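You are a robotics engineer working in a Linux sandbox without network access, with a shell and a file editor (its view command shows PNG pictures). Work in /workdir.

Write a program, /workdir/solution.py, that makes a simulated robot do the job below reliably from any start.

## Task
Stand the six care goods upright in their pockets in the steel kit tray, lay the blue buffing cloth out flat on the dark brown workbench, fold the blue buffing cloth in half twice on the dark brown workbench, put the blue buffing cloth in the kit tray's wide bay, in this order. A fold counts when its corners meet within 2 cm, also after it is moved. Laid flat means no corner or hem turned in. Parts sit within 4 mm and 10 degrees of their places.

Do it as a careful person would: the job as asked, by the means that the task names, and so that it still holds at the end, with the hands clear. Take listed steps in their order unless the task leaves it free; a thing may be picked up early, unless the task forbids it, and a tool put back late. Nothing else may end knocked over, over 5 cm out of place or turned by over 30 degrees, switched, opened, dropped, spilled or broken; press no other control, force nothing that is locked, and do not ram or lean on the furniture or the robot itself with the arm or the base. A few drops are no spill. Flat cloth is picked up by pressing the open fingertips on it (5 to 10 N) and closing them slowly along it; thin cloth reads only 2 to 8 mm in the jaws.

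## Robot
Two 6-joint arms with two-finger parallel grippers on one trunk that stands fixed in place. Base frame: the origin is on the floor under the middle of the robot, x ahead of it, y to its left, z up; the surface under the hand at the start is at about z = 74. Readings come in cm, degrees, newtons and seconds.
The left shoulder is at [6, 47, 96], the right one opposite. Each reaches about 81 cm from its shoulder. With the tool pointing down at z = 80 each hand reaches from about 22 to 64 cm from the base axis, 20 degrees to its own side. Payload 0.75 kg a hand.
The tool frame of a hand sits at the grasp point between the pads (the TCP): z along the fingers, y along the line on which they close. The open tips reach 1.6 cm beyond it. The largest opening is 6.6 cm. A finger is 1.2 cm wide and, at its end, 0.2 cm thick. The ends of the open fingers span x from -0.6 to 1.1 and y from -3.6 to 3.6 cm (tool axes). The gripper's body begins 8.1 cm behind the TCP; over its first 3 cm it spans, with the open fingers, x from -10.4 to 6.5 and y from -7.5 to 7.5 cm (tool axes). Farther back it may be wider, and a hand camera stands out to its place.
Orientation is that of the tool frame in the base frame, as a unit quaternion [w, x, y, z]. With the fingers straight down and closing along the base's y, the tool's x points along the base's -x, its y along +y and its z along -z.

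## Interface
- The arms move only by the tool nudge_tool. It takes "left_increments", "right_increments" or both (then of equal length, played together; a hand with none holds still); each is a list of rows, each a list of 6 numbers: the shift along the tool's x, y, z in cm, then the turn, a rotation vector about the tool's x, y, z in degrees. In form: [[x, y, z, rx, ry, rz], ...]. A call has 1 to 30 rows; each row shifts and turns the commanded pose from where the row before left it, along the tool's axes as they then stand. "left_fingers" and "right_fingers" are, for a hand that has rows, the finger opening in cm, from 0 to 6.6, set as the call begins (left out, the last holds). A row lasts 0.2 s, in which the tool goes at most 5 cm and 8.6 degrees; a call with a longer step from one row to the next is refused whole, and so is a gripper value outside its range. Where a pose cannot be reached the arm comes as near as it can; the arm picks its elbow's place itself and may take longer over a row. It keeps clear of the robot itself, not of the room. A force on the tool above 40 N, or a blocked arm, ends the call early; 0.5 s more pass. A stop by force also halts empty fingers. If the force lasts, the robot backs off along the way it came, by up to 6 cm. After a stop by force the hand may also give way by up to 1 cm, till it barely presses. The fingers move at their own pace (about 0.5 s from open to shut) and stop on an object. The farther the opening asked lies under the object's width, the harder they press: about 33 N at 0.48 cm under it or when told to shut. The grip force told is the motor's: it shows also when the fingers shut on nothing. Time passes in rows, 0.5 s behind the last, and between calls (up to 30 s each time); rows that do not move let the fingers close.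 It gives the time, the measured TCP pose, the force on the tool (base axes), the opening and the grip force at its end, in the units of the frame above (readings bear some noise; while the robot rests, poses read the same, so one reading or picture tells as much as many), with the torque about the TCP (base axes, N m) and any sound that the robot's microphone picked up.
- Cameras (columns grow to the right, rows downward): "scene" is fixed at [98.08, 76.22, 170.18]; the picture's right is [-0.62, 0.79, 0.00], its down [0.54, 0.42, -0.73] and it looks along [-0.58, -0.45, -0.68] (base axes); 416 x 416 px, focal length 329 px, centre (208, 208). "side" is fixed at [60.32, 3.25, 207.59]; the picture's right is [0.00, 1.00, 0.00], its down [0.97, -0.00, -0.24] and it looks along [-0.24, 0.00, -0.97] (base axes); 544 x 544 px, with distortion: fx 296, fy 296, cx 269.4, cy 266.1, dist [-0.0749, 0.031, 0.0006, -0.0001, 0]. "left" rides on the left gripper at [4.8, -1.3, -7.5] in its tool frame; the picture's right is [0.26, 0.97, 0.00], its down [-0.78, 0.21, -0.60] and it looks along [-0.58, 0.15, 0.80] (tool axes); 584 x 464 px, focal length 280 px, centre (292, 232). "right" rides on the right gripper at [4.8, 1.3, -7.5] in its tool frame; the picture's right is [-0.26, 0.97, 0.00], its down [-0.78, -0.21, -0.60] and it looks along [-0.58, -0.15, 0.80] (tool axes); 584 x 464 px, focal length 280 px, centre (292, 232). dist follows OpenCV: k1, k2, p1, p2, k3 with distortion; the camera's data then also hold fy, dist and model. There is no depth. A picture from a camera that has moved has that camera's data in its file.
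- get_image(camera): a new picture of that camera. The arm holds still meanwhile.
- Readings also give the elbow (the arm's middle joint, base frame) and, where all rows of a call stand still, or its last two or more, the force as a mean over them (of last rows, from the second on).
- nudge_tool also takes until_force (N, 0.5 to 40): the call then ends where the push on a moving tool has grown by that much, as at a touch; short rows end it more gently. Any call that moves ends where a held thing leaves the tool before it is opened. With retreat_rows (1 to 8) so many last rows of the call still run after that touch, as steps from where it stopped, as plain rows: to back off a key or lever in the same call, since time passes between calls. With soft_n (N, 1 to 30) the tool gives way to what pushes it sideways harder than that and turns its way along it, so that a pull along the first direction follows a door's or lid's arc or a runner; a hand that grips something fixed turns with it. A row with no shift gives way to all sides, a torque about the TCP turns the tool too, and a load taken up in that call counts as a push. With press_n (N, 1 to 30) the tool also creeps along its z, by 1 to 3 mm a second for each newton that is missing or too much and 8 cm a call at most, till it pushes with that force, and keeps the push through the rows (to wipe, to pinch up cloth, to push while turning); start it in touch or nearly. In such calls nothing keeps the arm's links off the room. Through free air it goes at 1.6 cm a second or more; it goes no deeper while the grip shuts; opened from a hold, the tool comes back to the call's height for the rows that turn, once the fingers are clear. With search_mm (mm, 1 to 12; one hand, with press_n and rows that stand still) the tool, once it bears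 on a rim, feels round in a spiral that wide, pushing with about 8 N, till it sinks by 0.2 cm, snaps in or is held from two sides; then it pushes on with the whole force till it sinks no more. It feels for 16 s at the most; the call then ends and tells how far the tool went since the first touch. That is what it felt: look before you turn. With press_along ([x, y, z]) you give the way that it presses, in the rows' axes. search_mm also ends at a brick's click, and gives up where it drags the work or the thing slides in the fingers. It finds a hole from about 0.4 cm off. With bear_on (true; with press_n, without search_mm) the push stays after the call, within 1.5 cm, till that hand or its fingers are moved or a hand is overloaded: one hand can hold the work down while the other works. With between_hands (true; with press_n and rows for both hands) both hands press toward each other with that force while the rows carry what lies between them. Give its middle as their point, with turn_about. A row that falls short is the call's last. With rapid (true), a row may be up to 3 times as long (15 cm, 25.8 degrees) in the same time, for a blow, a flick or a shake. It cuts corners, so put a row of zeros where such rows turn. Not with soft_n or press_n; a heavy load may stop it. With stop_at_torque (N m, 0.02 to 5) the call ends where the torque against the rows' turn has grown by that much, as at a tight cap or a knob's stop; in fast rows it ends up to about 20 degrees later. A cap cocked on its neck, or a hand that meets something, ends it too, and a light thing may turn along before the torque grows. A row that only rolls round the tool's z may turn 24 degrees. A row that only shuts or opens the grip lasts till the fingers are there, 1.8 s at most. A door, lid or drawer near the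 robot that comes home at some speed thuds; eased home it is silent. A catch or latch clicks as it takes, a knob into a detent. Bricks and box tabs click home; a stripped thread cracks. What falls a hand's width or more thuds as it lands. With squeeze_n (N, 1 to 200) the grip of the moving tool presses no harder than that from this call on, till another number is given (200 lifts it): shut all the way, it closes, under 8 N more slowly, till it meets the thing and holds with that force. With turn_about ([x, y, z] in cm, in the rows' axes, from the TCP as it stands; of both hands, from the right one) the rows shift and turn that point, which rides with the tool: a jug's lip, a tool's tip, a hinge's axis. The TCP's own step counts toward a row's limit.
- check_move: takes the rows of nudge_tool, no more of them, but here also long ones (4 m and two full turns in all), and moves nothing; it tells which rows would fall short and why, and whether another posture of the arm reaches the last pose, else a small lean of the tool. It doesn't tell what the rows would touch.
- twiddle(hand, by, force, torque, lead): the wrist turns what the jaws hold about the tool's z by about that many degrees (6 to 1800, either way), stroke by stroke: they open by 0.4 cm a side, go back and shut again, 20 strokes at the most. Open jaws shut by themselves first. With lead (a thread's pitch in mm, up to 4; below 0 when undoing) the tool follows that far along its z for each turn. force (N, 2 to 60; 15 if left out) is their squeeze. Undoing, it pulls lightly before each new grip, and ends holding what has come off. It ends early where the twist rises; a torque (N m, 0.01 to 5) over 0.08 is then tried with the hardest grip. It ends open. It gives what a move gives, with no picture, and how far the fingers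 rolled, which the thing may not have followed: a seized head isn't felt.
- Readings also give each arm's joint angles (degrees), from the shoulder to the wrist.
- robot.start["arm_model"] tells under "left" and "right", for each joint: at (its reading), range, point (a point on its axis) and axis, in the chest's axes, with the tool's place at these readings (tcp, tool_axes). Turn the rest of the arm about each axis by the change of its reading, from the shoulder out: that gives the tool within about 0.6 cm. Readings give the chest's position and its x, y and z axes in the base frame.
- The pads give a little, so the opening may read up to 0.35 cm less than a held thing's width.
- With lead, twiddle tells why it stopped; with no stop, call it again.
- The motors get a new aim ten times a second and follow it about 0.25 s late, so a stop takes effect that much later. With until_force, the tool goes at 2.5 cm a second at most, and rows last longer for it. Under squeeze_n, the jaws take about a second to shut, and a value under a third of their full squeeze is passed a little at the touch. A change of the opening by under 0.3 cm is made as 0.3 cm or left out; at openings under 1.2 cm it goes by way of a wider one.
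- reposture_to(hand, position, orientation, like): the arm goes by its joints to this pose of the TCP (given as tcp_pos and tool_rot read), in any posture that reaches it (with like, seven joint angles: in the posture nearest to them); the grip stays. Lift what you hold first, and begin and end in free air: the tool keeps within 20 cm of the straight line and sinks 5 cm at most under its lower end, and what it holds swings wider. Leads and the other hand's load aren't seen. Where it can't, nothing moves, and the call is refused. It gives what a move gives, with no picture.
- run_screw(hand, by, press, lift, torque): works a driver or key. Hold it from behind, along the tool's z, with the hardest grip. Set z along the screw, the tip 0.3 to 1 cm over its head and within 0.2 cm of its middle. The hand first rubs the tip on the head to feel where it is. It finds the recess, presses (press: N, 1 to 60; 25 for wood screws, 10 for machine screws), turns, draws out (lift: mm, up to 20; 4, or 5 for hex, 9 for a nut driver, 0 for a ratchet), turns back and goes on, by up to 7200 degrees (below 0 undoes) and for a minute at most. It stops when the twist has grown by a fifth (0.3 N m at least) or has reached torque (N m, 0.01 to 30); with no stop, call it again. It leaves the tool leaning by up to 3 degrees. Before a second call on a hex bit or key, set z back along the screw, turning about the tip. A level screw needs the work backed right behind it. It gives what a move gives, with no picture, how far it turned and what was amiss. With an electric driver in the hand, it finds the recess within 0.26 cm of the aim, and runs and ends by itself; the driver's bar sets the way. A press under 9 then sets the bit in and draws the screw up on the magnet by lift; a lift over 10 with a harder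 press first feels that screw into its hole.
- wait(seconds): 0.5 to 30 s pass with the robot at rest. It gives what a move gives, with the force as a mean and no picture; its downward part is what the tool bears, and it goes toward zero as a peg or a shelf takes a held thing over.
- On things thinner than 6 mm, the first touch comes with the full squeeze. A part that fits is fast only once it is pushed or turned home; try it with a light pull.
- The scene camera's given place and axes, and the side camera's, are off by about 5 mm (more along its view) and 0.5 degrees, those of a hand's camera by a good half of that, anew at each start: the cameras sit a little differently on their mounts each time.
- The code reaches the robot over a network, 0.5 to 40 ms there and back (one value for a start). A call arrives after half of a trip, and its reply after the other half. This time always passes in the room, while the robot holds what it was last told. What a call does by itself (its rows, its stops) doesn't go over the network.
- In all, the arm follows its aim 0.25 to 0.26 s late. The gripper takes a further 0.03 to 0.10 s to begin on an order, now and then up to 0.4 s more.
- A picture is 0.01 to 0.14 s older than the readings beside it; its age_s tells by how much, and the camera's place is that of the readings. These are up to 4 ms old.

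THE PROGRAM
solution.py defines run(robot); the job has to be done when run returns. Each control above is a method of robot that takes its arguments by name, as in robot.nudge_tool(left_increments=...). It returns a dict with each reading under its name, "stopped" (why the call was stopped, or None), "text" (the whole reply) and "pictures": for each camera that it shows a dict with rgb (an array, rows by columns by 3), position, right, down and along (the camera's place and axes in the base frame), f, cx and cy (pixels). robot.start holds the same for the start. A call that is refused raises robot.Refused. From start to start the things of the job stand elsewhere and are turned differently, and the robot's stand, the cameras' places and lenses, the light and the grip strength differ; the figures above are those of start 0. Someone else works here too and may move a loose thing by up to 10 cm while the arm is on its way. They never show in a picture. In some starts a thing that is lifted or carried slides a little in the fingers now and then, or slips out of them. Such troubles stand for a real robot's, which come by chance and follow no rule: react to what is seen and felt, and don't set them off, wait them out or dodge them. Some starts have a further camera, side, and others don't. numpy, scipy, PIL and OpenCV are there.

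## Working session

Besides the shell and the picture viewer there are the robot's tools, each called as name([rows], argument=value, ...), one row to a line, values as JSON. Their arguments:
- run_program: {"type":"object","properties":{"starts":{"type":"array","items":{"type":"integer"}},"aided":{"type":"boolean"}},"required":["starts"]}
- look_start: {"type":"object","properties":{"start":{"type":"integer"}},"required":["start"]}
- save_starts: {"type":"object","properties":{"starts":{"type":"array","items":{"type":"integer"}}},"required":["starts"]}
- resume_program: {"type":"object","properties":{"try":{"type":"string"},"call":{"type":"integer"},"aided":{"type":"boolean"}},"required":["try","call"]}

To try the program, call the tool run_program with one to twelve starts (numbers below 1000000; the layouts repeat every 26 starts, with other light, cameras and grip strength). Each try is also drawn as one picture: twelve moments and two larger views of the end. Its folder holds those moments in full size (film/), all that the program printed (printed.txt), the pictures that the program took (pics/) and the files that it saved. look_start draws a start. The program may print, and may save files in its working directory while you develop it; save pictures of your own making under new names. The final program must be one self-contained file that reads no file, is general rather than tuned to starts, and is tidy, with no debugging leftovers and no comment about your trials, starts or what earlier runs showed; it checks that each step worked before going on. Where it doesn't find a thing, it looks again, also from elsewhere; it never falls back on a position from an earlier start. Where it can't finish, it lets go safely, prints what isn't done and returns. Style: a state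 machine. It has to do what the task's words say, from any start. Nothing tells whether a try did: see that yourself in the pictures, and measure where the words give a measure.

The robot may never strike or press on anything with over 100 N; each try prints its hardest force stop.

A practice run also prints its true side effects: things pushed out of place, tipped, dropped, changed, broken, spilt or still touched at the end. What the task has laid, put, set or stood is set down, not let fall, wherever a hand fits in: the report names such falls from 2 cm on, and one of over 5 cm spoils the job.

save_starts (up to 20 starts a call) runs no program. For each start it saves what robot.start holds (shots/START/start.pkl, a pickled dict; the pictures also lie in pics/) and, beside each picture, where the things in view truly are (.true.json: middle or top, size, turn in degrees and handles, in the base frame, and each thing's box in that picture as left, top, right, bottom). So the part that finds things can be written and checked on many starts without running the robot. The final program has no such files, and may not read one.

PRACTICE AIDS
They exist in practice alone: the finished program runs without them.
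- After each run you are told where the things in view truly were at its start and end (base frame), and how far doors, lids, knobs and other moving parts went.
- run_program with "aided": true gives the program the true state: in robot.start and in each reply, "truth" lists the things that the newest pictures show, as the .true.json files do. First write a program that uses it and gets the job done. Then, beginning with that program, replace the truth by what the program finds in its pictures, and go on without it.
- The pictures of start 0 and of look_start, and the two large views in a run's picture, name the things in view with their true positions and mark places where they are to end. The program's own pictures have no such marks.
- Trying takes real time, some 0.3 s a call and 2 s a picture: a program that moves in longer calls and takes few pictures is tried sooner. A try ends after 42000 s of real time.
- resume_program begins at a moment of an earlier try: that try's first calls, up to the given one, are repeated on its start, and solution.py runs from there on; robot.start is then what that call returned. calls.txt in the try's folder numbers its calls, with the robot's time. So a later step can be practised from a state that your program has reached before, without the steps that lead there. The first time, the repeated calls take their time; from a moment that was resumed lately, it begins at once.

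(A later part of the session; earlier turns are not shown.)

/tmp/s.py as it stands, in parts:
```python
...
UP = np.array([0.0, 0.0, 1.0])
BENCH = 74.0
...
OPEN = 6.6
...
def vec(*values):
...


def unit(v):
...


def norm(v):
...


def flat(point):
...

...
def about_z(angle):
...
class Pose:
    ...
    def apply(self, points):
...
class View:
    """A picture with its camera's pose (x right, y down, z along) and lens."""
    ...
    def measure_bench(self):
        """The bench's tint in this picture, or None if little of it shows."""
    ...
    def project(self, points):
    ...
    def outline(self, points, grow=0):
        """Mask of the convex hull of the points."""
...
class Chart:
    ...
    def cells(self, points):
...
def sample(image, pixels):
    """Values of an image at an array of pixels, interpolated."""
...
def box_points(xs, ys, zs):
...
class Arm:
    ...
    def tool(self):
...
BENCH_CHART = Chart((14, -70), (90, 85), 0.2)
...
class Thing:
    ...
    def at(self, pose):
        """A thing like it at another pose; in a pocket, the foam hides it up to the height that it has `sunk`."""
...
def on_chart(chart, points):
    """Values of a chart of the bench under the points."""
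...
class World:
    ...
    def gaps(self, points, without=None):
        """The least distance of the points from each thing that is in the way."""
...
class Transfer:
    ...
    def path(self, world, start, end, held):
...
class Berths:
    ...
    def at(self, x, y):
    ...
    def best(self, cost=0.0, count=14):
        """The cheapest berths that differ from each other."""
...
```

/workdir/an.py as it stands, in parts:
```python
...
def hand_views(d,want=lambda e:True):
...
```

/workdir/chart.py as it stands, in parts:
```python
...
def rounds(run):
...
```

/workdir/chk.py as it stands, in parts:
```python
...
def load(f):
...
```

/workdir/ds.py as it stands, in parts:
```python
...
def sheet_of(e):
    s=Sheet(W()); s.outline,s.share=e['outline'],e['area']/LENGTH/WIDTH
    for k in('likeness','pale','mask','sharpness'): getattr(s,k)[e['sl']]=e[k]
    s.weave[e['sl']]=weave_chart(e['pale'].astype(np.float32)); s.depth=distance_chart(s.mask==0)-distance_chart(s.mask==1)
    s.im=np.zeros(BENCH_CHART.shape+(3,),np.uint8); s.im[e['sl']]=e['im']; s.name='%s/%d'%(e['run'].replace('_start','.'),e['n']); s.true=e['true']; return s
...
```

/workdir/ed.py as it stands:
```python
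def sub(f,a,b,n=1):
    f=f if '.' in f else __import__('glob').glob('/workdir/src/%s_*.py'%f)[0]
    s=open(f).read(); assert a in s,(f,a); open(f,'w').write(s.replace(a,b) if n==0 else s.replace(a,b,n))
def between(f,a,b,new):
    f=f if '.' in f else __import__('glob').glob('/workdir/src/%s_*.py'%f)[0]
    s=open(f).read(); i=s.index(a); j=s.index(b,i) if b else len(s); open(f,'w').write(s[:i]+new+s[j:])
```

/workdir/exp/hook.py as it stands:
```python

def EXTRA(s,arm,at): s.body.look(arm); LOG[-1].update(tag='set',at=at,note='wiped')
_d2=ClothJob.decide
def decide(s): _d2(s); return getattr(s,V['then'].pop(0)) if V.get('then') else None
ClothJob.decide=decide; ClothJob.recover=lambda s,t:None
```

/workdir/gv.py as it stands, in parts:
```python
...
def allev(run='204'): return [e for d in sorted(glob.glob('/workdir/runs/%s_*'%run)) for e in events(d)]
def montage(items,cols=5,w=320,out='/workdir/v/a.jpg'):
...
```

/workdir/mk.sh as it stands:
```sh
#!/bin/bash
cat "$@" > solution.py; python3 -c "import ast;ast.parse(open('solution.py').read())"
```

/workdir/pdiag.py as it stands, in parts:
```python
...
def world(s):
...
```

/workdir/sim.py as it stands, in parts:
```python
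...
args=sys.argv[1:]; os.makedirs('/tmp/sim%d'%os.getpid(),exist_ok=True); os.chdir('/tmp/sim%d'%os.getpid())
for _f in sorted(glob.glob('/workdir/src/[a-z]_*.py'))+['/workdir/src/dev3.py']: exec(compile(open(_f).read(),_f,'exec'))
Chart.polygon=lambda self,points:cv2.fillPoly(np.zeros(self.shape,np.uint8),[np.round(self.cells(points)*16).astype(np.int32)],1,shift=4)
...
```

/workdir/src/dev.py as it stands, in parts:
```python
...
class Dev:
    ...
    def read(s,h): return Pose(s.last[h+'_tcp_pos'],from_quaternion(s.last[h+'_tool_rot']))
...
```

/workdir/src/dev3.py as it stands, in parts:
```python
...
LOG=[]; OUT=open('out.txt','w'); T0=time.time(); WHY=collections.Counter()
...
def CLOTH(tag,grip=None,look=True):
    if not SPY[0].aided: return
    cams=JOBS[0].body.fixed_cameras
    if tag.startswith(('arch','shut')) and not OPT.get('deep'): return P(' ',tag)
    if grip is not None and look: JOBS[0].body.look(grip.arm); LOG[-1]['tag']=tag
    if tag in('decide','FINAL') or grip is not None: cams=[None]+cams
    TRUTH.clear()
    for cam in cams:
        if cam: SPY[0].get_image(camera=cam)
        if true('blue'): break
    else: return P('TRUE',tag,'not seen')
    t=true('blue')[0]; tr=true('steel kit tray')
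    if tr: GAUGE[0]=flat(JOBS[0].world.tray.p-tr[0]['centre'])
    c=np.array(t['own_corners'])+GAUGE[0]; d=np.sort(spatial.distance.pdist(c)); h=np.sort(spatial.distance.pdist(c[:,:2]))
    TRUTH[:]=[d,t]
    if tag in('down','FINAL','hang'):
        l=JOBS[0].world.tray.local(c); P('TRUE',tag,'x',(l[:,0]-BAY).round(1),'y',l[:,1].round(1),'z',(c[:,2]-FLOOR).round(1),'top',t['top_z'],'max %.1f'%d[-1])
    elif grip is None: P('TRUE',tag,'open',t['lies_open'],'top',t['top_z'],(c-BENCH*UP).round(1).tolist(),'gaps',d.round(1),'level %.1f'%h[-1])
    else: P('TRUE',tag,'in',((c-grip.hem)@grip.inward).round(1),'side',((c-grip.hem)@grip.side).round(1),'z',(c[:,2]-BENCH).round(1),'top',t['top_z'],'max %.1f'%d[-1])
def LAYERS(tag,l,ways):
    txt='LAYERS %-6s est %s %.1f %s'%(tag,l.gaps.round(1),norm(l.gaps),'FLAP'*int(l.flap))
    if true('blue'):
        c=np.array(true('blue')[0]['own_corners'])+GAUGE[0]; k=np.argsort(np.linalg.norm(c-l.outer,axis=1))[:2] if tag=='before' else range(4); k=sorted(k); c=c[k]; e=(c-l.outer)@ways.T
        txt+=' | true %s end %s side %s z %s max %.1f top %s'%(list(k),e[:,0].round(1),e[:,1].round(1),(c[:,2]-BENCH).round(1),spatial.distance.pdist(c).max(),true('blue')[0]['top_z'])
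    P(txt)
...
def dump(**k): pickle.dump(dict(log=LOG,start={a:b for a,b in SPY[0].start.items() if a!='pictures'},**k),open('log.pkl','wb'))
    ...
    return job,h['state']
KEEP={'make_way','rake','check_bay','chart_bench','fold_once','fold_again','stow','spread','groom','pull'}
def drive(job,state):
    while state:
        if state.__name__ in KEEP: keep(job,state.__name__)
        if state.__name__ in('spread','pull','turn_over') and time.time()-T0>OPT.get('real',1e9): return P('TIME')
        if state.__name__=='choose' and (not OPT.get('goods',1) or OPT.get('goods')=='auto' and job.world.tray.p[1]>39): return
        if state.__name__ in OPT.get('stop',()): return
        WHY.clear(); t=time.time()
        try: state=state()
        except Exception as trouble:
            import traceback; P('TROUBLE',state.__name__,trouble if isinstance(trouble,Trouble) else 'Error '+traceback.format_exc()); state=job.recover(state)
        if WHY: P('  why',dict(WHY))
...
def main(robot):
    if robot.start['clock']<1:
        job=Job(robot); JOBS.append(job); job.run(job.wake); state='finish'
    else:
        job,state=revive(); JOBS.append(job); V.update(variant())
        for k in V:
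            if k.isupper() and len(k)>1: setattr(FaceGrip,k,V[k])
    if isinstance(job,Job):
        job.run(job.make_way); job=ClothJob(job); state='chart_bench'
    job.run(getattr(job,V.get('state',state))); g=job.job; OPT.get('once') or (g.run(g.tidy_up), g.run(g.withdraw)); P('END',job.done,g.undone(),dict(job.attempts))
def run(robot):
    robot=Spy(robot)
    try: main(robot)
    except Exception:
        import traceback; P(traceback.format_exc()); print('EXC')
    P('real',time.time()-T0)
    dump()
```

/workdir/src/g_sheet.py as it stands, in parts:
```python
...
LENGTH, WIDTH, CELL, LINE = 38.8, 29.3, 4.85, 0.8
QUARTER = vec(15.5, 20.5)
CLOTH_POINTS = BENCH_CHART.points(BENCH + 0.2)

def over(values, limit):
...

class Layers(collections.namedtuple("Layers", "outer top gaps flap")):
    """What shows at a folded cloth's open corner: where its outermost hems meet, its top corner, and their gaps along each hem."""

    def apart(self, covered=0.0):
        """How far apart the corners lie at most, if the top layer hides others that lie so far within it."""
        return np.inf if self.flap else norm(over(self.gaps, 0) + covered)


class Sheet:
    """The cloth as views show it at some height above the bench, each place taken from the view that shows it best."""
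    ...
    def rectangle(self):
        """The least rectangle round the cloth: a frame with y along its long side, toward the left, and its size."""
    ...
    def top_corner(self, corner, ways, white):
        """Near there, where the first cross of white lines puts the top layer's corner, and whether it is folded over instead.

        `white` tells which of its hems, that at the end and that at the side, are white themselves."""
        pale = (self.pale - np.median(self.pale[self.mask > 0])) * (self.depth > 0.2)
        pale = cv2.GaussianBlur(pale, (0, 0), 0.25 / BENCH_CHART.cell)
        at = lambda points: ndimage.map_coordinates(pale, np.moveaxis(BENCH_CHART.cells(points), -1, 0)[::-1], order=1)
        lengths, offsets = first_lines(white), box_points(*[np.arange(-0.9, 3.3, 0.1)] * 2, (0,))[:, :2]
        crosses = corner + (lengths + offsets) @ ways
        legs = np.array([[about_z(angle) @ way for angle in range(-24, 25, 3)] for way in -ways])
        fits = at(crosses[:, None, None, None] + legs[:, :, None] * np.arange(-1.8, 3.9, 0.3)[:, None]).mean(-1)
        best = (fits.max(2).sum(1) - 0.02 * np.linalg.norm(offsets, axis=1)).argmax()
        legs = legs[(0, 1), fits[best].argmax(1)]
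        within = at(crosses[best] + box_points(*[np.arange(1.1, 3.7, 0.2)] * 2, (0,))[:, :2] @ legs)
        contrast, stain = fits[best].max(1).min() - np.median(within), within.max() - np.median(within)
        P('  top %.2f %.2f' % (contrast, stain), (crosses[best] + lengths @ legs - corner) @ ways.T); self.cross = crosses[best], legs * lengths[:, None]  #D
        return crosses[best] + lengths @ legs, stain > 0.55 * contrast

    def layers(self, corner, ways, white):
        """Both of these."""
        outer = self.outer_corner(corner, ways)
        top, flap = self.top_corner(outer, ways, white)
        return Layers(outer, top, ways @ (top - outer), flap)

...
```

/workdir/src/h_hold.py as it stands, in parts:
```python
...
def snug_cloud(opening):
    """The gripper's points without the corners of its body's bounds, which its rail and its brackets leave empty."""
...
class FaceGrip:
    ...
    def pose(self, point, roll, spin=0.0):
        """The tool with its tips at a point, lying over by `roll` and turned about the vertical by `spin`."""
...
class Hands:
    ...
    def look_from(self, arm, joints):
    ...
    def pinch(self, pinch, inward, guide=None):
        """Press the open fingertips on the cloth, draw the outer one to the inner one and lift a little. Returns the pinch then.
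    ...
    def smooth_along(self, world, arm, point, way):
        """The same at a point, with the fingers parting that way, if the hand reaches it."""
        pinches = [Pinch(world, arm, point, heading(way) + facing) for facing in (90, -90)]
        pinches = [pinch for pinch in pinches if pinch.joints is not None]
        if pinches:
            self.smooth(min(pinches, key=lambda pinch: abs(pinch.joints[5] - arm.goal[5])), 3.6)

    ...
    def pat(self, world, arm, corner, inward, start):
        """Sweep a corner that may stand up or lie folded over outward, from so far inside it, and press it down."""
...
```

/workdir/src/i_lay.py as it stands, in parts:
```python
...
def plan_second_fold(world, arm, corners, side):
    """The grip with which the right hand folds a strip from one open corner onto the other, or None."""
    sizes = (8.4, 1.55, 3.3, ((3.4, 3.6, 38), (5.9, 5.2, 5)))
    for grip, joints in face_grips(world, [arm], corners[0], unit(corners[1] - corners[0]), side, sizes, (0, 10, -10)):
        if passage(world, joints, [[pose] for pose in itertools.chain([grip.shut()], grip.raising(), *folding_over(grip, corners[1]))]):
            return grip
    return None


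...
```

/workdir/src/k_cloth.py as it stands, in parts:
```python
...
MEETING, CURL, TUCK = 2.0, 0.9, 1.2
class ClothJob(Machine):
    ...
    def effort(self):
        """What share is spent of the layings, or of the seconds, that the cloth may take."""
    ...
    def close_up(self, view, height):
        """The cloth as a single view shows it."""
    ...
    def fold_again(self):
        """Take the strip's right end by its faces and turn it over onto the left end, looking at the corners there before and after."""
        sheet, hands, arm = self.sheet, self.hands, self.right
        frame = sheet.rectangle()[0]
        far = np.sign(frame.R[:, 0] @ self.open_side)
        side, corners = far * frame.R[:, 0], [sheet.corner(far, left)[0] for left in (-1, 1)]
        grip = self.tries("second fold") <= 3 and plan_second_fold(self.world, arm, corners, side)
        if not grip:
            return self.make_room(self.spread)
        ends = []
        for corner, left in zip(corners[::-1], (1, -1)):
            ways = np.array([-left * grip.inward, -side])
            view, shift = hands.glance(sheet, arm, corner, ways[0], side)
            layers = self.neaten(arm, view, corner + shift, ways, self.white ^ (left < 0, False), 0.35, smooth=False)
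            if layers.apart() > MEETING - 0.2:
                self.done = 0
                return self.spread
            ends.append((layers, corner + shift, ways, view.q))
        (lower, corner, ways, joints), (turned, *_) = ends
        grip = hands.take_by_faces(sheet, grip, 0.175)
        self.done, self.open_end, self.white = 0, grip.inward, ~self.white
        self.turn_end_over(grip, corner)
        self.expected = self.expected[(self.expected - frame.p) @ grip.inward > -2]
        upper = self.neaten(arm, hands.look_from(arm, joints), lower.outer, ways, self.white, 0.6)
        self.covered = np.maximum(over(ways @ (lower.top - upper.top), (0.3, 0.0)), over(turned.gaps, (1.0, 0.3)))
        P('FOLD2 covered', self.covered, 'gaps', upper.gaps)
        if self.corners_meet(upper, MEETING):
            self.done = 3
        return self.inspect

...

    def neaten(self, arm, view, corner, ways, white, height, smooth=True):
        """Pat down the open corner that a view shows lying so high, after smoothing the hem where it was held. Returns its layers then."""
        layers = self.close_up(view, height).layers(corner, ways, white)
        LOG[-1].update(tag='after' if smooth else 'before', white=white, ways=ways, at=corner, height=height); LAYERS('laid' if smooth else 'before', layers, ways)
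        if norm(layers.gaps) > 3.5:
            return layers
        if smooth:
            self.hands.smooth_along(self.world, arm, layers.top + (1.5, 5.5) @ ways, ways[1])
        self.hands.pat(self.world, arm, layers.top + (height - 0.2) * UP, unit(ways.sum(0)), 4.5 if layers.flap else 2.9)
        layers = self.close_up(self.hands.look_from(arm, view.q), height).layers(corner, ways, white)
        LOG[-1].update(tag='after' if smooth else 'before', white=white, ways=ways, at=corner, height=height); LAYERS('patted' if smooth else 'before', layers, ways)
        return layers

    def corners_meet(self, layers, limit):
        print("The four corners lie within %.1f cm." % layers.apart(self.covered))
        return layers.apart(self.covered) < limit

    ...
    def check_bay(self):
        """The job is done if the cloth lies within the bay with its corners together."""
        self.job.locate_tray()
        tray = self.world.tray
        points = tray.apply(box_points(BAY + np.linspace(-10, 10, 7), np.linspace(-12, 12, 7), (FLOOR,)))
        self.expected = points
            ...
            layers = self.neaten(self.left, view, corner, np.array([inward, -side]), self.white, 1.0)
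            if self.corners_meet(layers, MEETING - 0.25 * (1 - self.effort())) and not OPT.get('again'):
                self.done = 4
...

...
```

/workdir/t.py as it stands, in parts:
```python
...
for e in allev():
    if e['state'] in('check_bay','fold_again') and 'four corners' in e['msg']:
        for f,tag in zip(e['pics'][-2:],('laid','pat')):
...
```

View /workdir/v/a.jpg

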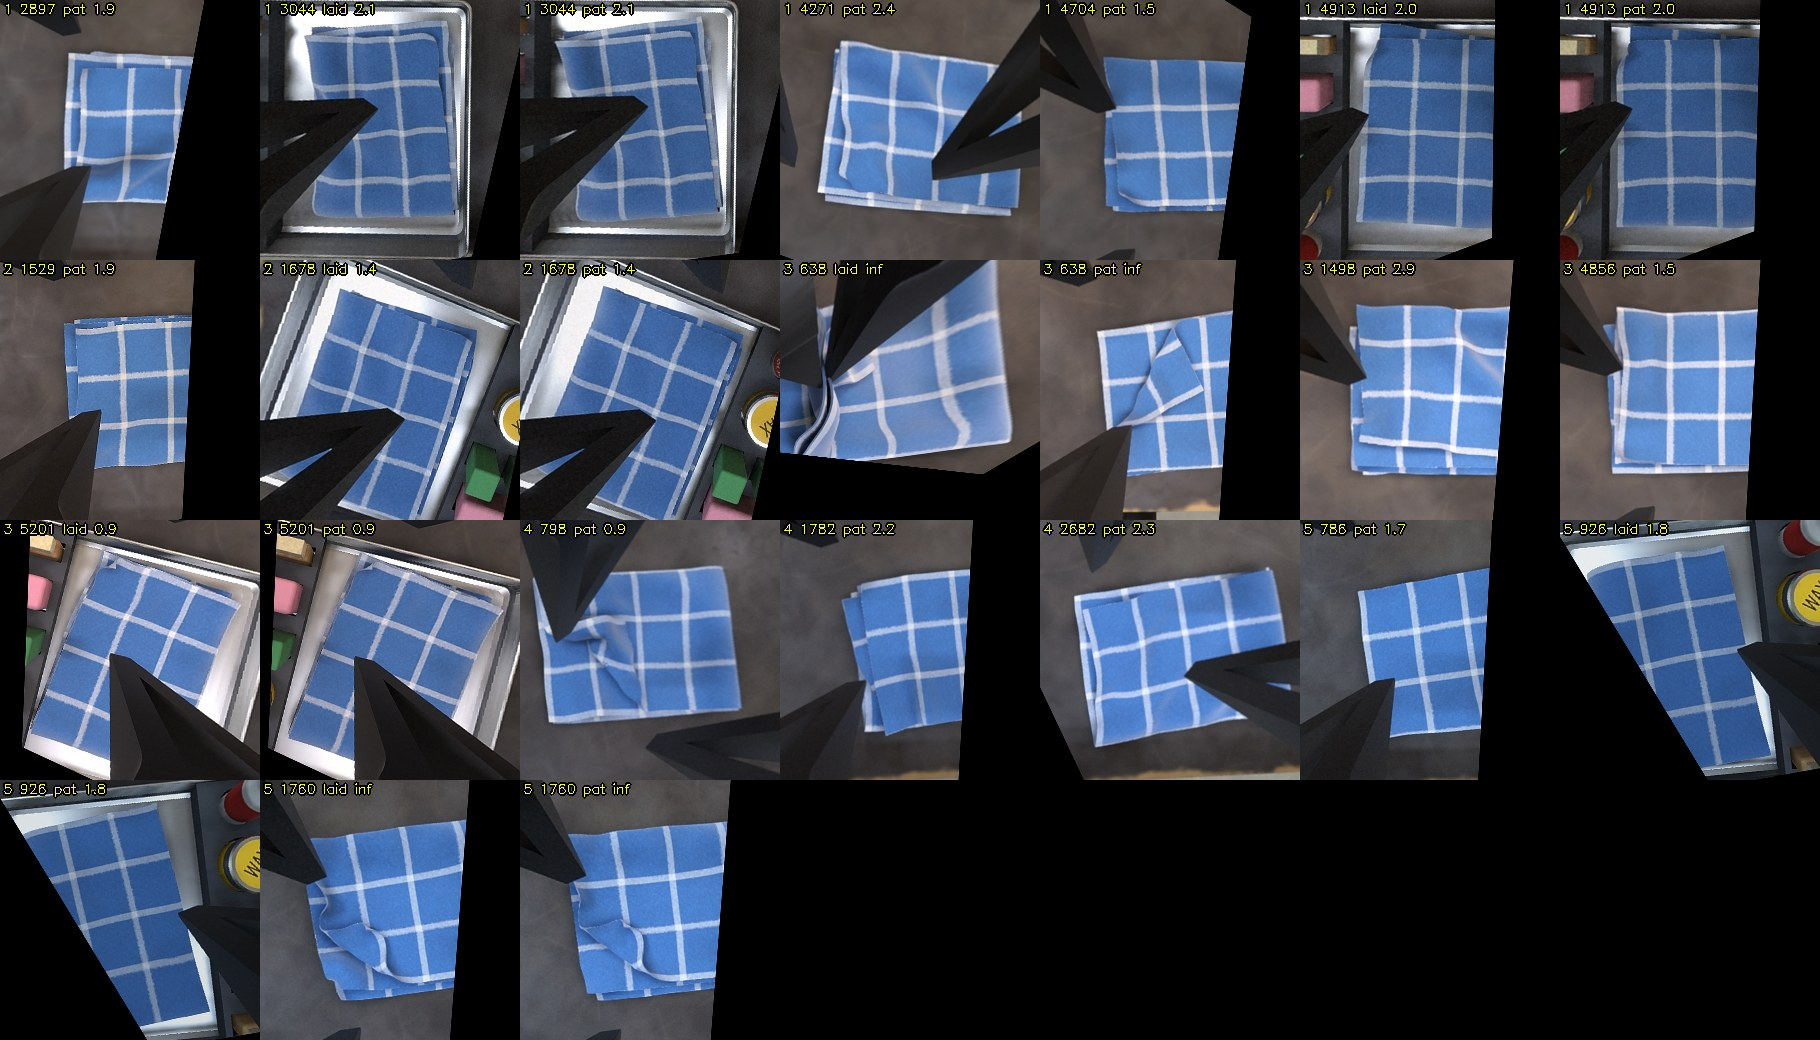

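```bash
cd /workdir && cat > mkcs.py <<'EOF'
"""dataset of open-corner close-ups"""
exec(open('ds.py').read())
from gv import allev
class W2:
    def surface(s): return np.ones(BENCH_CHART.shape)
def entry(v,height,steel,corner,ways,white,name,true=''):
    s=Sheet(W2(),[v],height,steel); l=s.layers(corner,ways,white); i,j=np.nonzero(s.mask); sl=np.s_[max(i.min()-30,0):i.max()+30,max(j.min()-30,0):j.max()+30]
    g=np.arange(-2,7.5,1/16); p=l.top+height*UP+g[None,:,None]*ways[0]+g[:,None,None]*ways[1]
    return dict(run=name,n=0,true=true,sl=sl,im=0,outline=s.outline,area=1,corner=l.outer,ways=ways,white=white,zoom=sample(v.rgb,v.project(p)),top=l.top,eye=ways@(v.pose.p-l.top)/(v.pose.p[2]-BENCH),**{k:getattr(s,k)[sl] for k in('likeness','pale','mask','sharpness')})
out=[]
if sys.argv[1]=='204':
  for e in allev():
    if e['state'] in('check_bay','fold_again') and 'four corners' in e['msg']:
        bay=e['state']=='check_bay'
        for f in e['pics'][-1-bay:]:
            j=json.load(open(f[:-3]+'json')); j['rgb']=cv2.imread(f)[:,:,::-1]; v=View(j); h=1.0 if bay else 0.6
            for g in sorted(glob.glob(os.path.dirname(f)+'/*'+f[-9:]))[8:40]:
                j=json.load(open(g[:-3]+'json')); j['rgb']=cv2.imread(g)[:,:,::-1]; t=View(j).measure_bench()
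                if t is not None: v.bench_tint=t; break
            s=Sheet(W2(),[v],h,bay); fr=s.rectangle()[0]; a=np.degrees(np.angle((s.weave*(s.depth>1)).sum()))/4; R=about_z(a); o=(s.outline)@R; best=[]
            for far,left in itertools.product((1,-1),repeat=2):
                c=s.outline[(o[:,:2]@(far,left)).argmax()]; ways=-(R[:,:2]*(far,left)).T; ways=ways if bay else ways[::-1]
                if not bay and left<0: continue
                k=c+3*ways.sum(0); best.append((norm(flat(k-v.pose.p)),c,ways))
            for d,c,ways in sorted(best,key=lambda b:b[0])[:1]:
                sc=[]
                for white in itertools.product((False,True),repeat=2):
                    l=s.layers(c,ways,np.array(white)); x,legs=s.cross; legs=np.array([unit(g) for g in legs]); pm=np.median(s.pale[s.mask>0])
                    w=[on_chart(s.pale,x+CELL*legs[i]+np.arange(-3.5,3,0.3)[:,None]*legs[1-i]).mean()-pm for i in(0,1)]; sc.append(w)
                white=np.median(sc,0)>0.25
                out.append(entry(v,h,bay,c,ways,white,'%s %d'%(e['run'][-1],e['t'])))
else:
  for d in sys.argv[2:]:
    for v in hand_views(d,lambda e:e.get('tag') in('after','before') and 'height' in e)[1]:
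        e=v.e; t=[t for t in e['truth'] or [] if 'blue' in t['name']]; txt=''
        if t and e['tag']=='after': txt='T%.1f'%spatial.distance.pdist(np.array(t[0]['own_corners'])).max()
        elif t: c=np.array(t[0]['own_corners']); c=c[np.argsort(np.linalg.norm(c-e['at'],axis=1))[:2]]; txt='t%.1f'%norm(c[0]-c[1])
        out.append(entry(v,e['height'],e['height']>0.8,e['at'],e['ways'],e['white'],'%s/%d'%(d.replace('_start','.'),v.n),txt))
pickle.dump(out,open('ds/%s.cs'%sys.argv[1],'wb')); print(len(out))
EOF
cat > cs.py <<'EOF'
exec(open('ds.py').read())
it=[]; NOTE=[]
def P(*a): NOTE.append(str(a[0]))
for f in sys.argv[1:]:
  for e in pickle.load(open('ds/%s.cs'%f,'rb')):
    s=sheet_of(e); l=s.layers(e['corner'],e['ways'],e['white']); im=np.ascontiguousarray((255*(e['zoom'][:,:,::-1]/255.)**0.8).astype(np.uint8))
    for p,c in((l.top,(0,0,255)),(l.outer,(0,255,0))): cv2.circle(im,tuple(np.round((e['ways']@(p-e['top'])+2)*16).astype(int).tolist()),2,c,1)
    for y,t in((130,'%d%d %.1f %s'%(*e['white'],l.apart(),e['true'])),(146,NOTE[-1][6:])): cv2.putText(im,t,(2,y),0,0.42,(0,0,0),3); cv2.putText(im,t,(2,y),0,0.42,(0,255,255),1)
    it.append((im,e['run']))
a=int(os.environ.get('A',0)); montage(it[a:a+96],12,152); print(len(it))
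EOF
python3 mkcs.py 204 & python3 mkcs.py dev 194_start113 201_start113 202_start71 202_start73 202_start75 203_start113; wait; python3 cs.py 204 dev
```

```text
32
22
54
```

View /workdir/v/a.jpg

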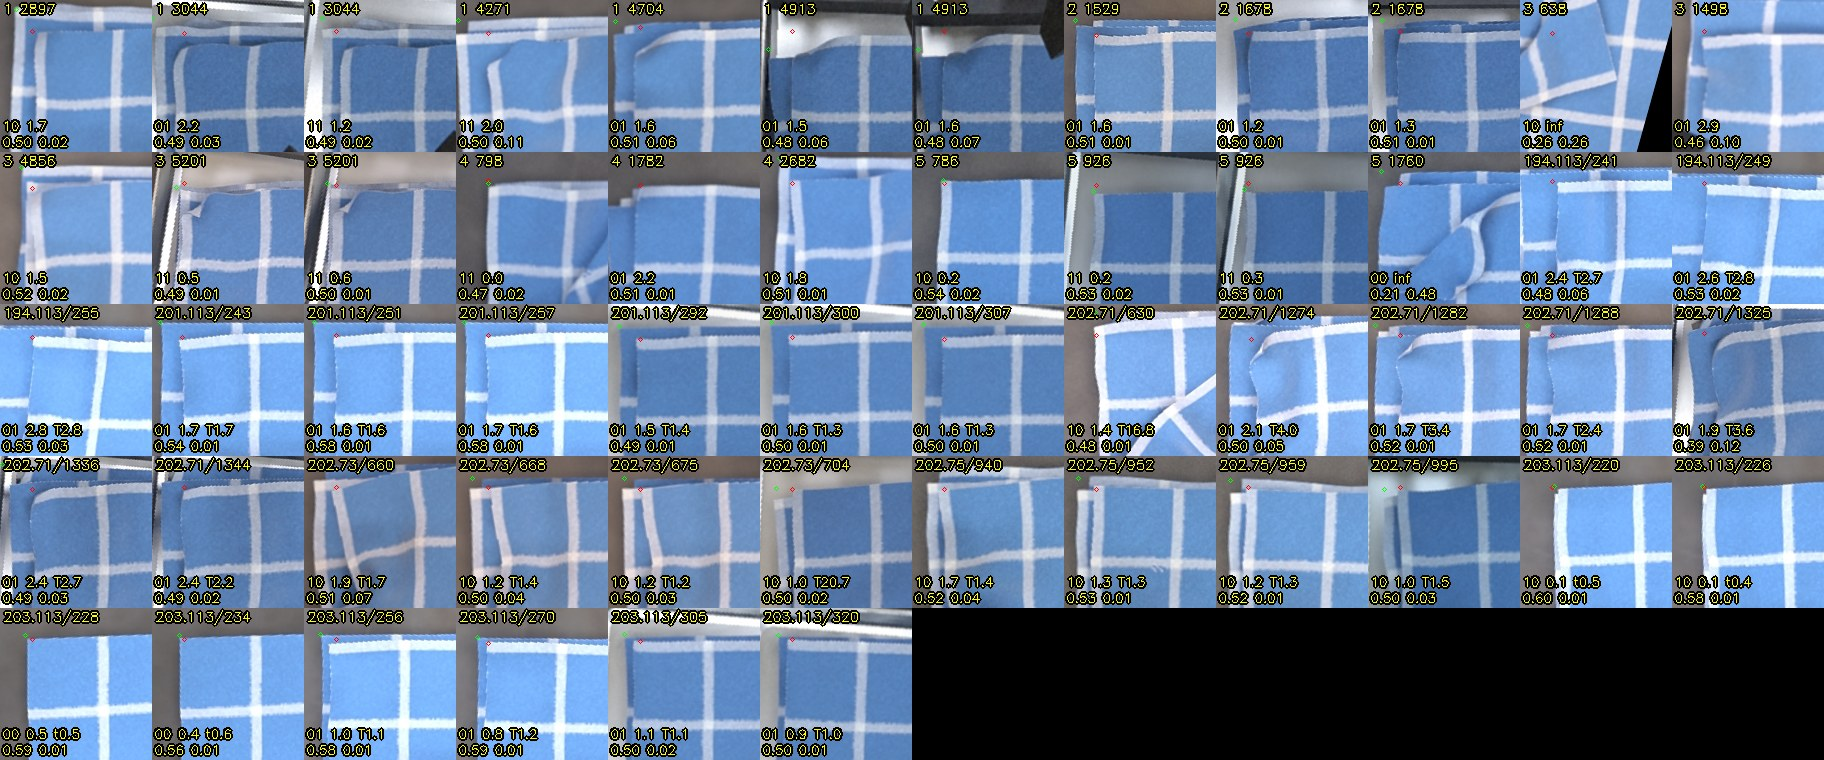

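```bash
cd /workdir && cat > t.py <<'EOF'
from ed import *
import pickle,numpy as np
L=pickle.load(open('ds/204.cs','rb'))
for i in(1,2,3,13,14,19,20): L[i]['white']=np.array([True,False])
pickle.dump(L,open('ds/204.cs','wb'))
sub('g','''        P('  top %.2f %.2f' % (contrast, stain),''','''        bend = max([self.bend(crosses[best] + lengths[1 - i] * legs[1 - i], legs[i], -legs[1 - i], contrast) for i in np.flatnonzero(white)], default=0)
        P('  top %.2f %.2f %.2f' % (contrast, stain, bend),''')
sub('g','stain > 0.55 * contrast','stain > 0.55 * contrast, bend')
sub('g','''    def layers(self''','''    def bend(self, start, outward, along, contrast):
        """How far a white hem, a cell `outward` from a line that begins at `start`, bends on its way into the corner: it does if that stands up."""
        steps = np.arange(2.2, 6.0, 0.05)
        pale = sample(self.pale, BENCH_CHART.cells(start + np.arange(0.6, 3.5, 0.2)[:, None, None] * along + steps[:, None] * outward))
        edges = 0.05 * (np.maximum.accumulate(pale, axis=1) < np.median(pale[:, :20]) + 0.3 * contrast).sum(1)
        inward = np.median(edges[9:]) - edges[:8]
        return max(inward.max(), -inward.min() - 0.5)

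    def layers(self''')
sub('g','''        top, flap = self.top_corner(outer, ways, white)
        return Layers(outer, top, ways @ (top - outer), flap)''','''        top, flap, bend = self.top_corner(outer, ways, white)
        return Layers(outer, top, ways @ (top - outer), flap, bend)''')
sub('g','"outer top gaps flap"','"outer top gaps flap bend"')
EOF
python3 t.py; python3 cs.py 204 dev
```

```text
54
```

View /workdir/v/a.jpg

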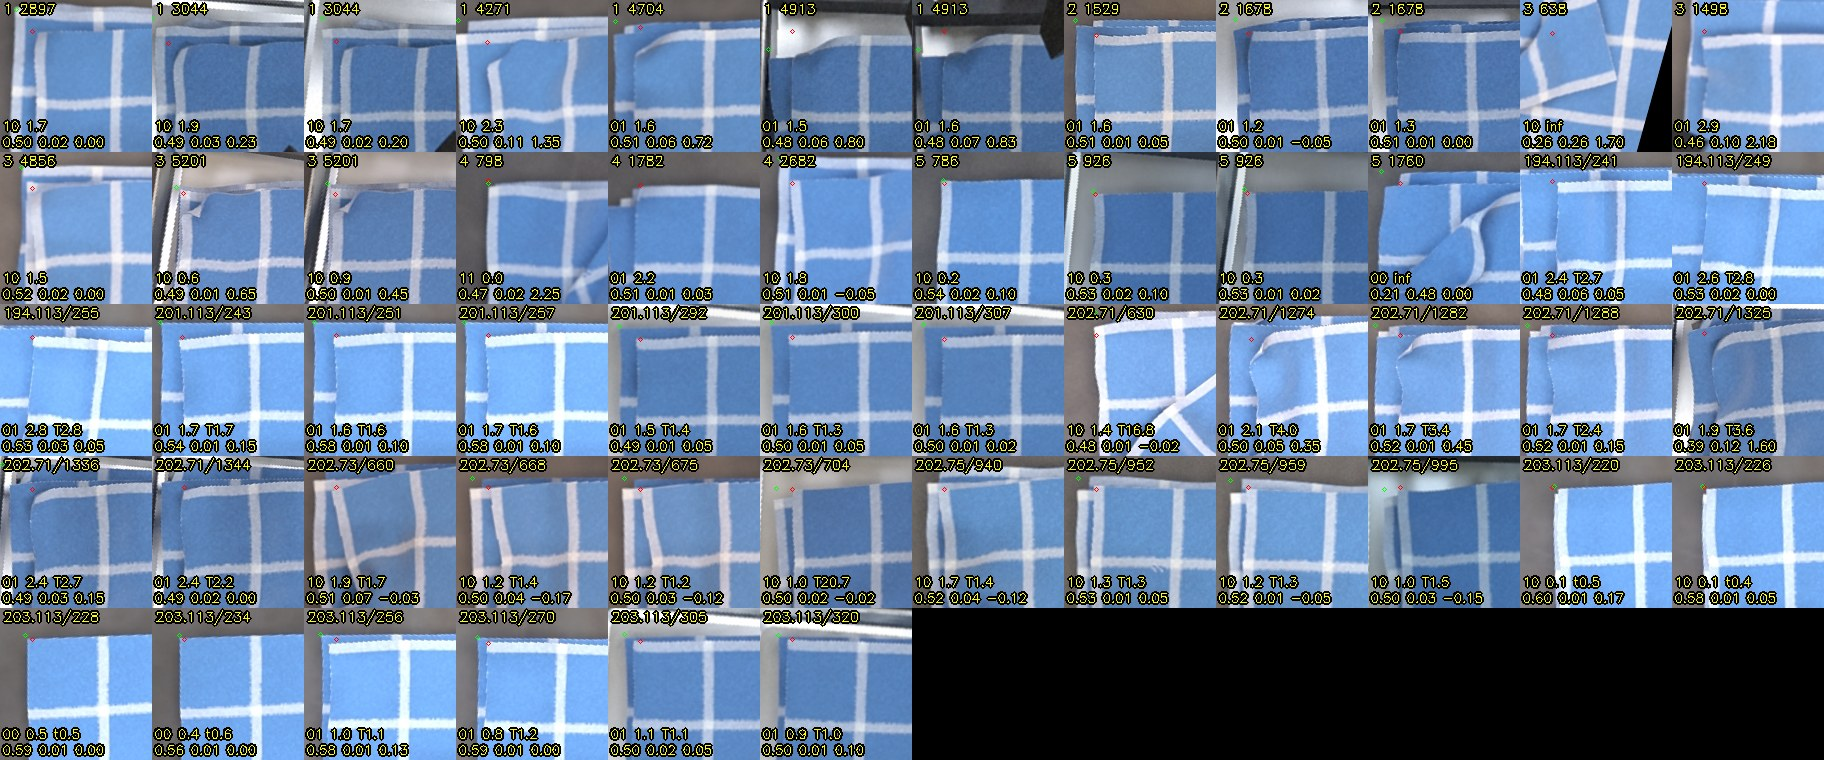

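```bash
cd /workdir && cat > t.py <<'EOF'
from ed import *
import pickle,numpy as np
L=pickle.load(open('ds/204.cs','rb'))
sub('g','steps = np.arange(2.2, 6.0, 0.05)','steps = np.arange(2.6, 6.0, 0.05)'); sub('g','+ 0.3 * contrast).sum(1)','+ 0.42 * contrast).sum(1)')
sub('g','''        within = at(crosses[best] + box_points(*[np.arange(1.1, 3.7, 0.2)] * 2, (0,))[:, :2] @ legs)
''','''        within = at(crosses[best] + box_points(*[np.r_[-3.2:-1.5:0.2, 1.1:3.6:0.2]] * 2, (0,))[:, :2] @ legs)
''')
sub('g','''        """How far apart the corners lie at most, if the top layer hides others that lie so far within it."""
        return np.inf if self.flap else norm(over(self.gaps, 0) + covered)''','''        """How far apart the corners lie at most, if the top layer hides others that lie so far within it."""
        return np.inf if self.flap else norm(over(self.gaps, 0) + covered) + 5 * over(self.bend, 0.15)''')
EOF
python3 t.py; python3 cs.py 204 dev
```

```text
54
```

View /workdir/v/a.jpg

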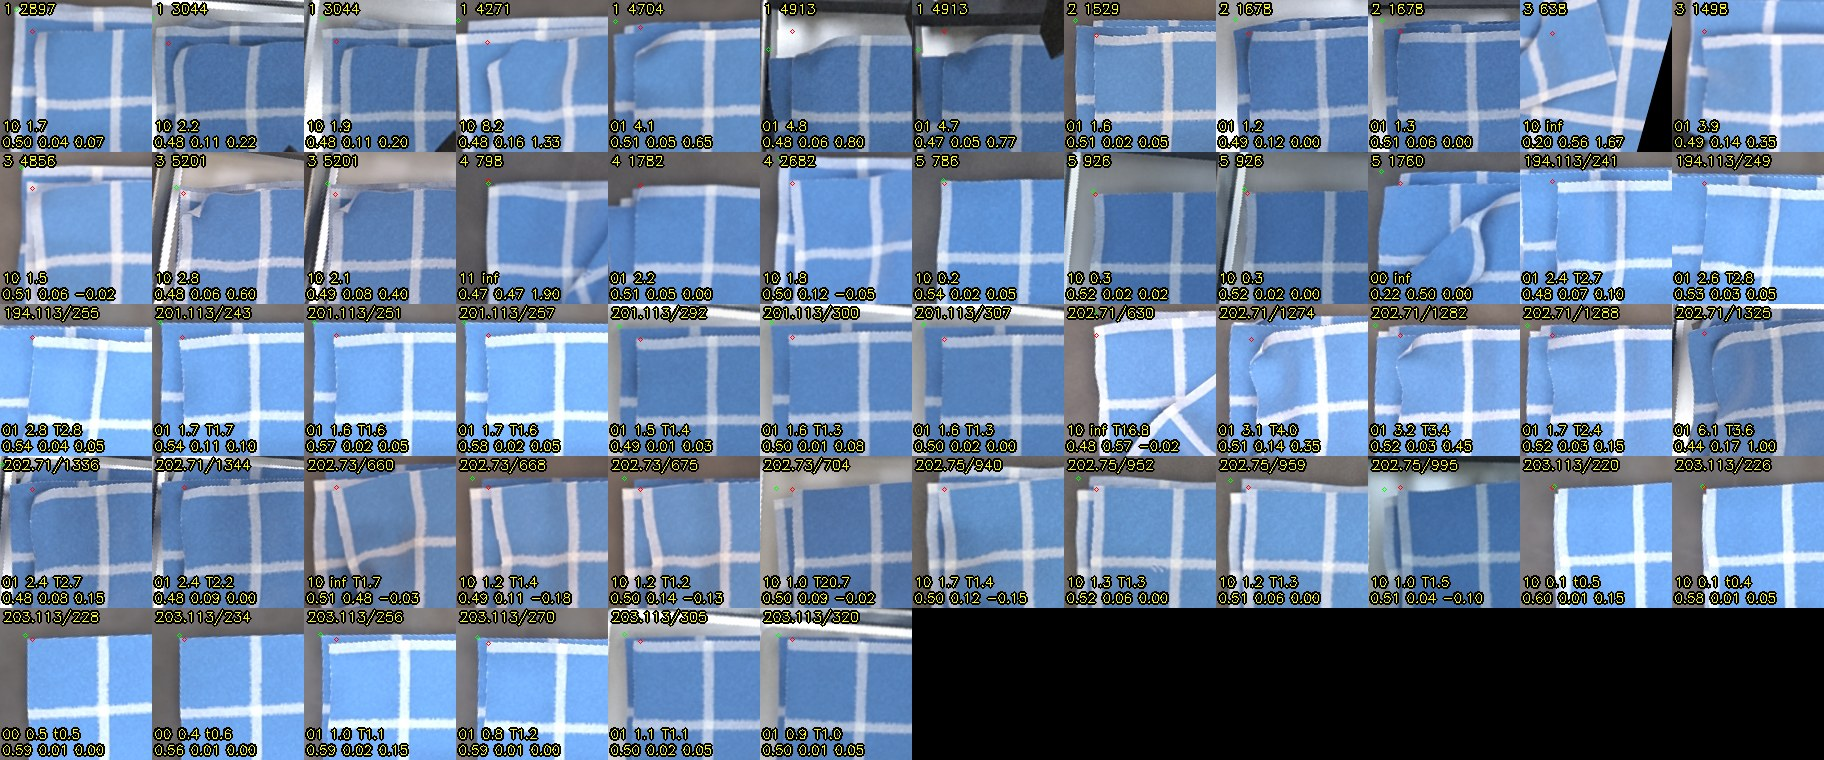

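```bash
cd /workdir && cat > t.py <<'EOF'
from ed import *
sub('g','5 * over(self.bend, 0.15)','7 * over(self.bend, STRAIGHT)'); sub('g','QUARTER = vec(15.5, 20.5)\n','QUARTER, STRAIGHT = vec(15.5, 20.5), 0.17\n')
sub('g',"""the top layer's corner, and whether it is folded over instead.""","""the top layer's corner, whether it is folded over, and its bend.""")
between('k','    def neaten(self','    def corners_meet','''    def neaten(self, arm, view, corner, ways, white, height, held=True):
        """Pat down the open corner that a view shows lying so high, and again while it stands up. Returns its layers then.

        Its hem is smoothed first where it was `held`, and before each further pat."""
        hands, layers = self.hands, self.close_up(view, height).layers(corner, ways, white)
        LOG[-1].update(tag='after' if held else 'before', white=white, ways=ways, at=corner, height=height); LAYERS('laid' if held else 'before', layers, ways)
        for again, place in enumerate(((1.5, 5.5), (1.6, 4.6), (4.6, 1.6))):
            if not layers.flap and (norm(layers.gaps) > 3.2 or again and layers.bend < STRAIGHT):
                break
            top = layers.outer + 0.5 * ways.sum(0) if layers.flap else layers.top
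            if held or again:
                hands.smooth_along(self.world, arm, top + place @ ways, ways[np.argmax(place)])
            hands.pat(self.world, arm, top + (height - 0.2) * UP, unit(ways.sum(0)), 4.2 + 6.5 * again * layers.flap)
            layers = self.close_up(hands.look_from(arm, view.q), height).layers(corner, ways, white)
            LOG[-1].update(tag='after' if held else 'before', white=white, ways=ways, at=corner, height=height); LAYERS('patted' if held else 'before', layers, ways)
        return layers

''')
sub('k','0.35, smooth=False)','0.35, held=False)')
sub('k','(0.3, 0.0)), over(turned.gaps','(0.3, 0.4)), over(turned.gaps')
sub('k','self.corners_meet(upper, MEETING)','self.corners_meet(upper, 0.05)')
sub('k','self.corners_meet(layers, MEETING - 0.25 * (1 - self.effort()))','self.corners_meet(layers, 0.2)')
sub('k','''    def corners_meet(self, layers, limit):
''','''    def corners_meet(self, layers, margin):
        """Whether they do, with a margin for the picture's error while there is time to do better."""
''')
sub('k','layers.apart(self.covered) < limit','layers.apart(self.covered) < MEETING - margin * (1 - self.effort() ** 2)')
sub('h','''        pinches = [pinch for pinch in pinches if pinch.joints is not None]
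''','''        pinches = [pinch for pinch in pinches if pinch.joints is not None and world.gaps(pinch.tool.apply(snug_cloud(OPEN)))[1:].min() > -0.1]
        P('  smooth', len(pinches))
''')
sub('i','sizes = (8.4, 1.55','sizes = (7.7, 1.55')
sub('src/dev3.py',"'FLAP'*int(l.flap))","'FLAP'*int(l.flap)+' b%.2f'%l.bend)")
from chart import *
it=[]
for run in ('1001','1002','1003','1004','1005','1006'):
    for e,last in rounds(run):
        if last.startswith('fold_once'):
            im,m=top(e['pics'],half=(14,24),px=6); it.append((im,'%s %d >%s'%(run[-1],e['t'],e['next'][1][:6])))
montage(it,6,288)
EOF
python3 t.py
```

```text
(no output)
```

View /workdir/v/a.jpg

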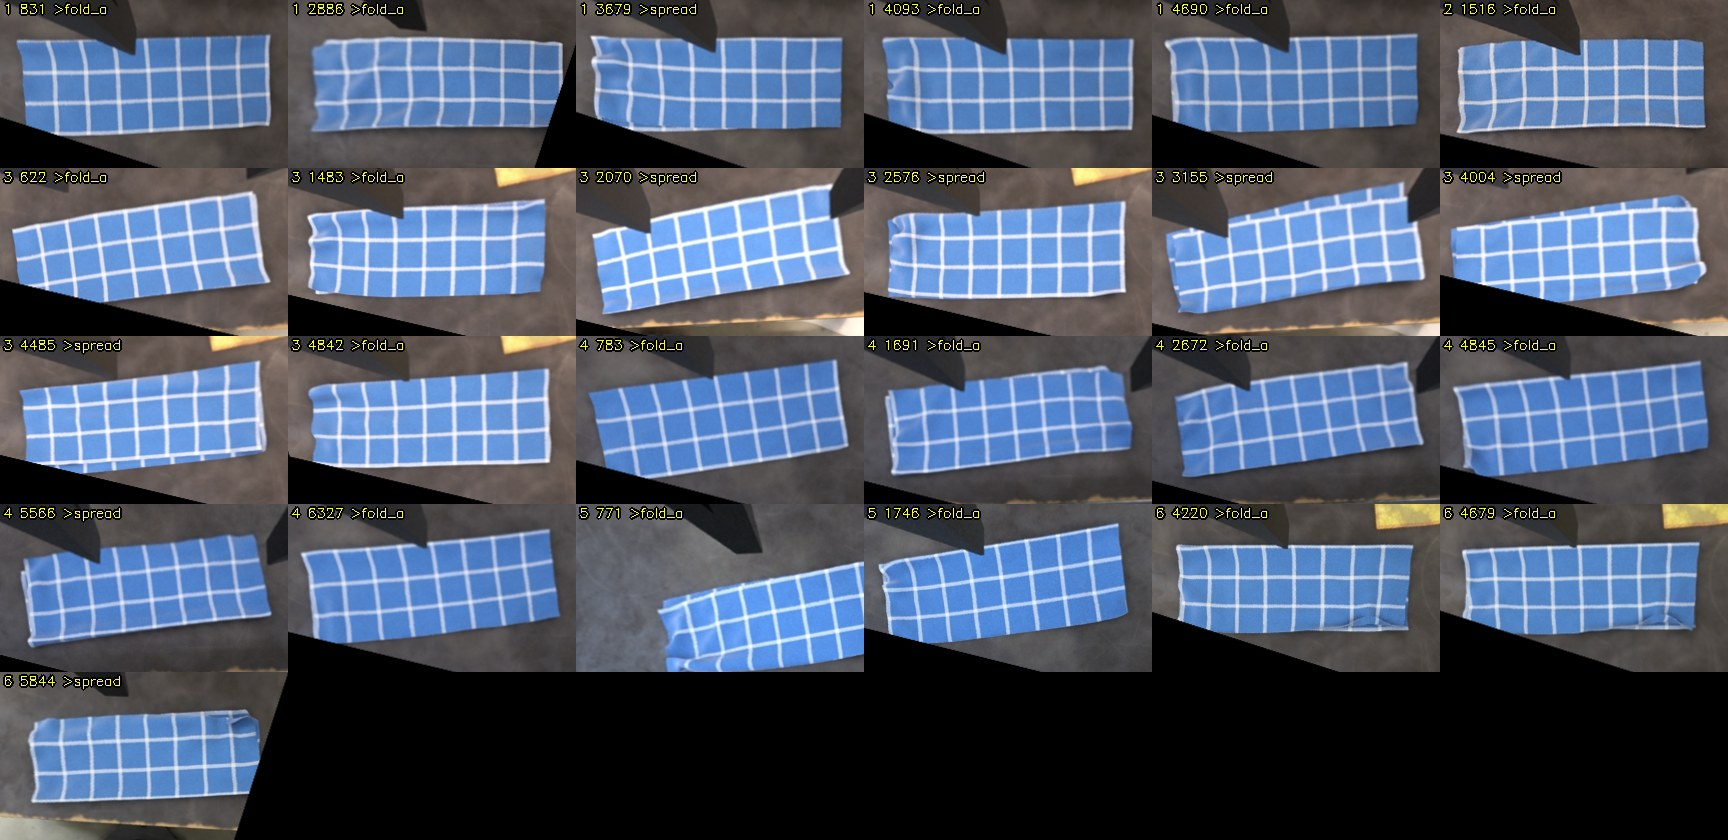

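```bash
cd /workdir && python3 - <<'EOF'
from ed import *
sub('src/dev3.py',"time.time()-T0>OPT.get('real',1e9)","time.time()>OPT.get('until',1e11)")
sub('src/dev3.py',"    if robot.start['clock']<1:\n","    if time.time()>OPT.get('until',1e11)-600: return\n    if robot.start['clock']<1:\n")
sub('src/dev3.py',"    P('real',time.time()-T0)","    import resource; P('real',time.time()-T0,'began',time.ctime(T0),'cpu',time.process_time(),'MB',resource.getrusage(0).ru_maxrss//1024)")
sub('src/dev3.py',"KEEP={'make_way','rake','check_bay','chart_bench','fold_once','fold_again','stow','spread','groom','pull'}","KEEP={'chart_bench','fold_again','stow','wipe'}")
sub('src/dev3.py',"        WHY.clear(); t=time.time()","        WHY.clear(); t=time.time(); P('STATE',state.__name__,int(t-T0))")
EOF
echo "goods=0,gate=0,again=1,once=0" > opts.txt; ./mk.sh src/[a-k]_*.py src/dev3.py exp/hook.py; printf "state='flatten',then=['groom']" > variants.txt; sed -i 's/once=0/once=1/' opts.txt; python3 strip.py /tmp/x.py
```

```text
3746 lines; longest 158 ; over 140: 21
```

resume_program(try="179_start38", call=157, aided=true)

```text
start 38: the program ran to its end; ended at 426 s after 55 calls; force stops 0; side effects: none; picture: runs/217_start38/film.png
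truly, at the start (base frame, cm): steel kit tray middle [42.7, 53.8, 75.4], turned 178.0 degrees; polish bottle middle [65.7, 52.1, 78.4], turned 144.0 degrees; wax jar middle [55.4, 26.3, 76.0], turned -40.0 degrees; buffing bar middle [60.6, 62.2, 77.1], turned 110.0 degrees; buffing bar middle [72.5, 29.5, 77.1], turned 23.0 degrees; scouring block middle [58.8, 15.4, 76.3], turned -26.0 degrees; hand brush middle [75.3, 36.9, 76.5], turned -147.0 degrees; blue buffing cloth middle [40.2, 12.0, 76.5], its own corners [[42.5, 6.4, 74.1], [52.0, 7.4, 74.1], [44.3, 7.2, 77.4], [29.4, 20.2, 74.1]], 19% lying open; dark brown workbench top [60.0, -10.5, 74.0], turned -90.0 degrees; kit tray's wide bay top [39.2, 53.9, 74.4], turned 178.0 degrees; washer middle [70.8, -14.7, 76.0], turned -90.0 degrees; sleeve nut middle [72.8, -12.5, 76.3], turned 36.0 degrees
truly, at the end (base frame, cm): steel kit tray middle [42.7, 53.8, 75.4], turned 178.0 degrees; polish bottle middle [65.7, 52.1, 78.4], turned 144.0 degrees; wax jar middle [55.4, 26.3, 76.0], turned -40.0 degrees; buffing bar middle [60.6, 62.2, 77.1], turned 110.0 degrees; buffing bar middle [72.5, 29.5, 77.1], turned 23.0 degrees; scouring block middle [58.8, 15.4, 76.3], turned -26.0 degrees; hand brush middle [75.3, 36.9, 76.5], turned -147.0 degrees; blue buffing cloth middle [40.2, -6.5, 74.2], its own corners [[53.3, 13.7, 74.1], [24.9, 12.5, 74.1], [27.0, -26.7, 74.1], [56.2, -23.8, 74.3]], 94% lying open; dark brown workbench top [60.0, -10.5, 74.0], turned -90.0 degrees; kit tray's wide bay top [39.2, 53.9, 74.4], turned 178.0 degrees
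```

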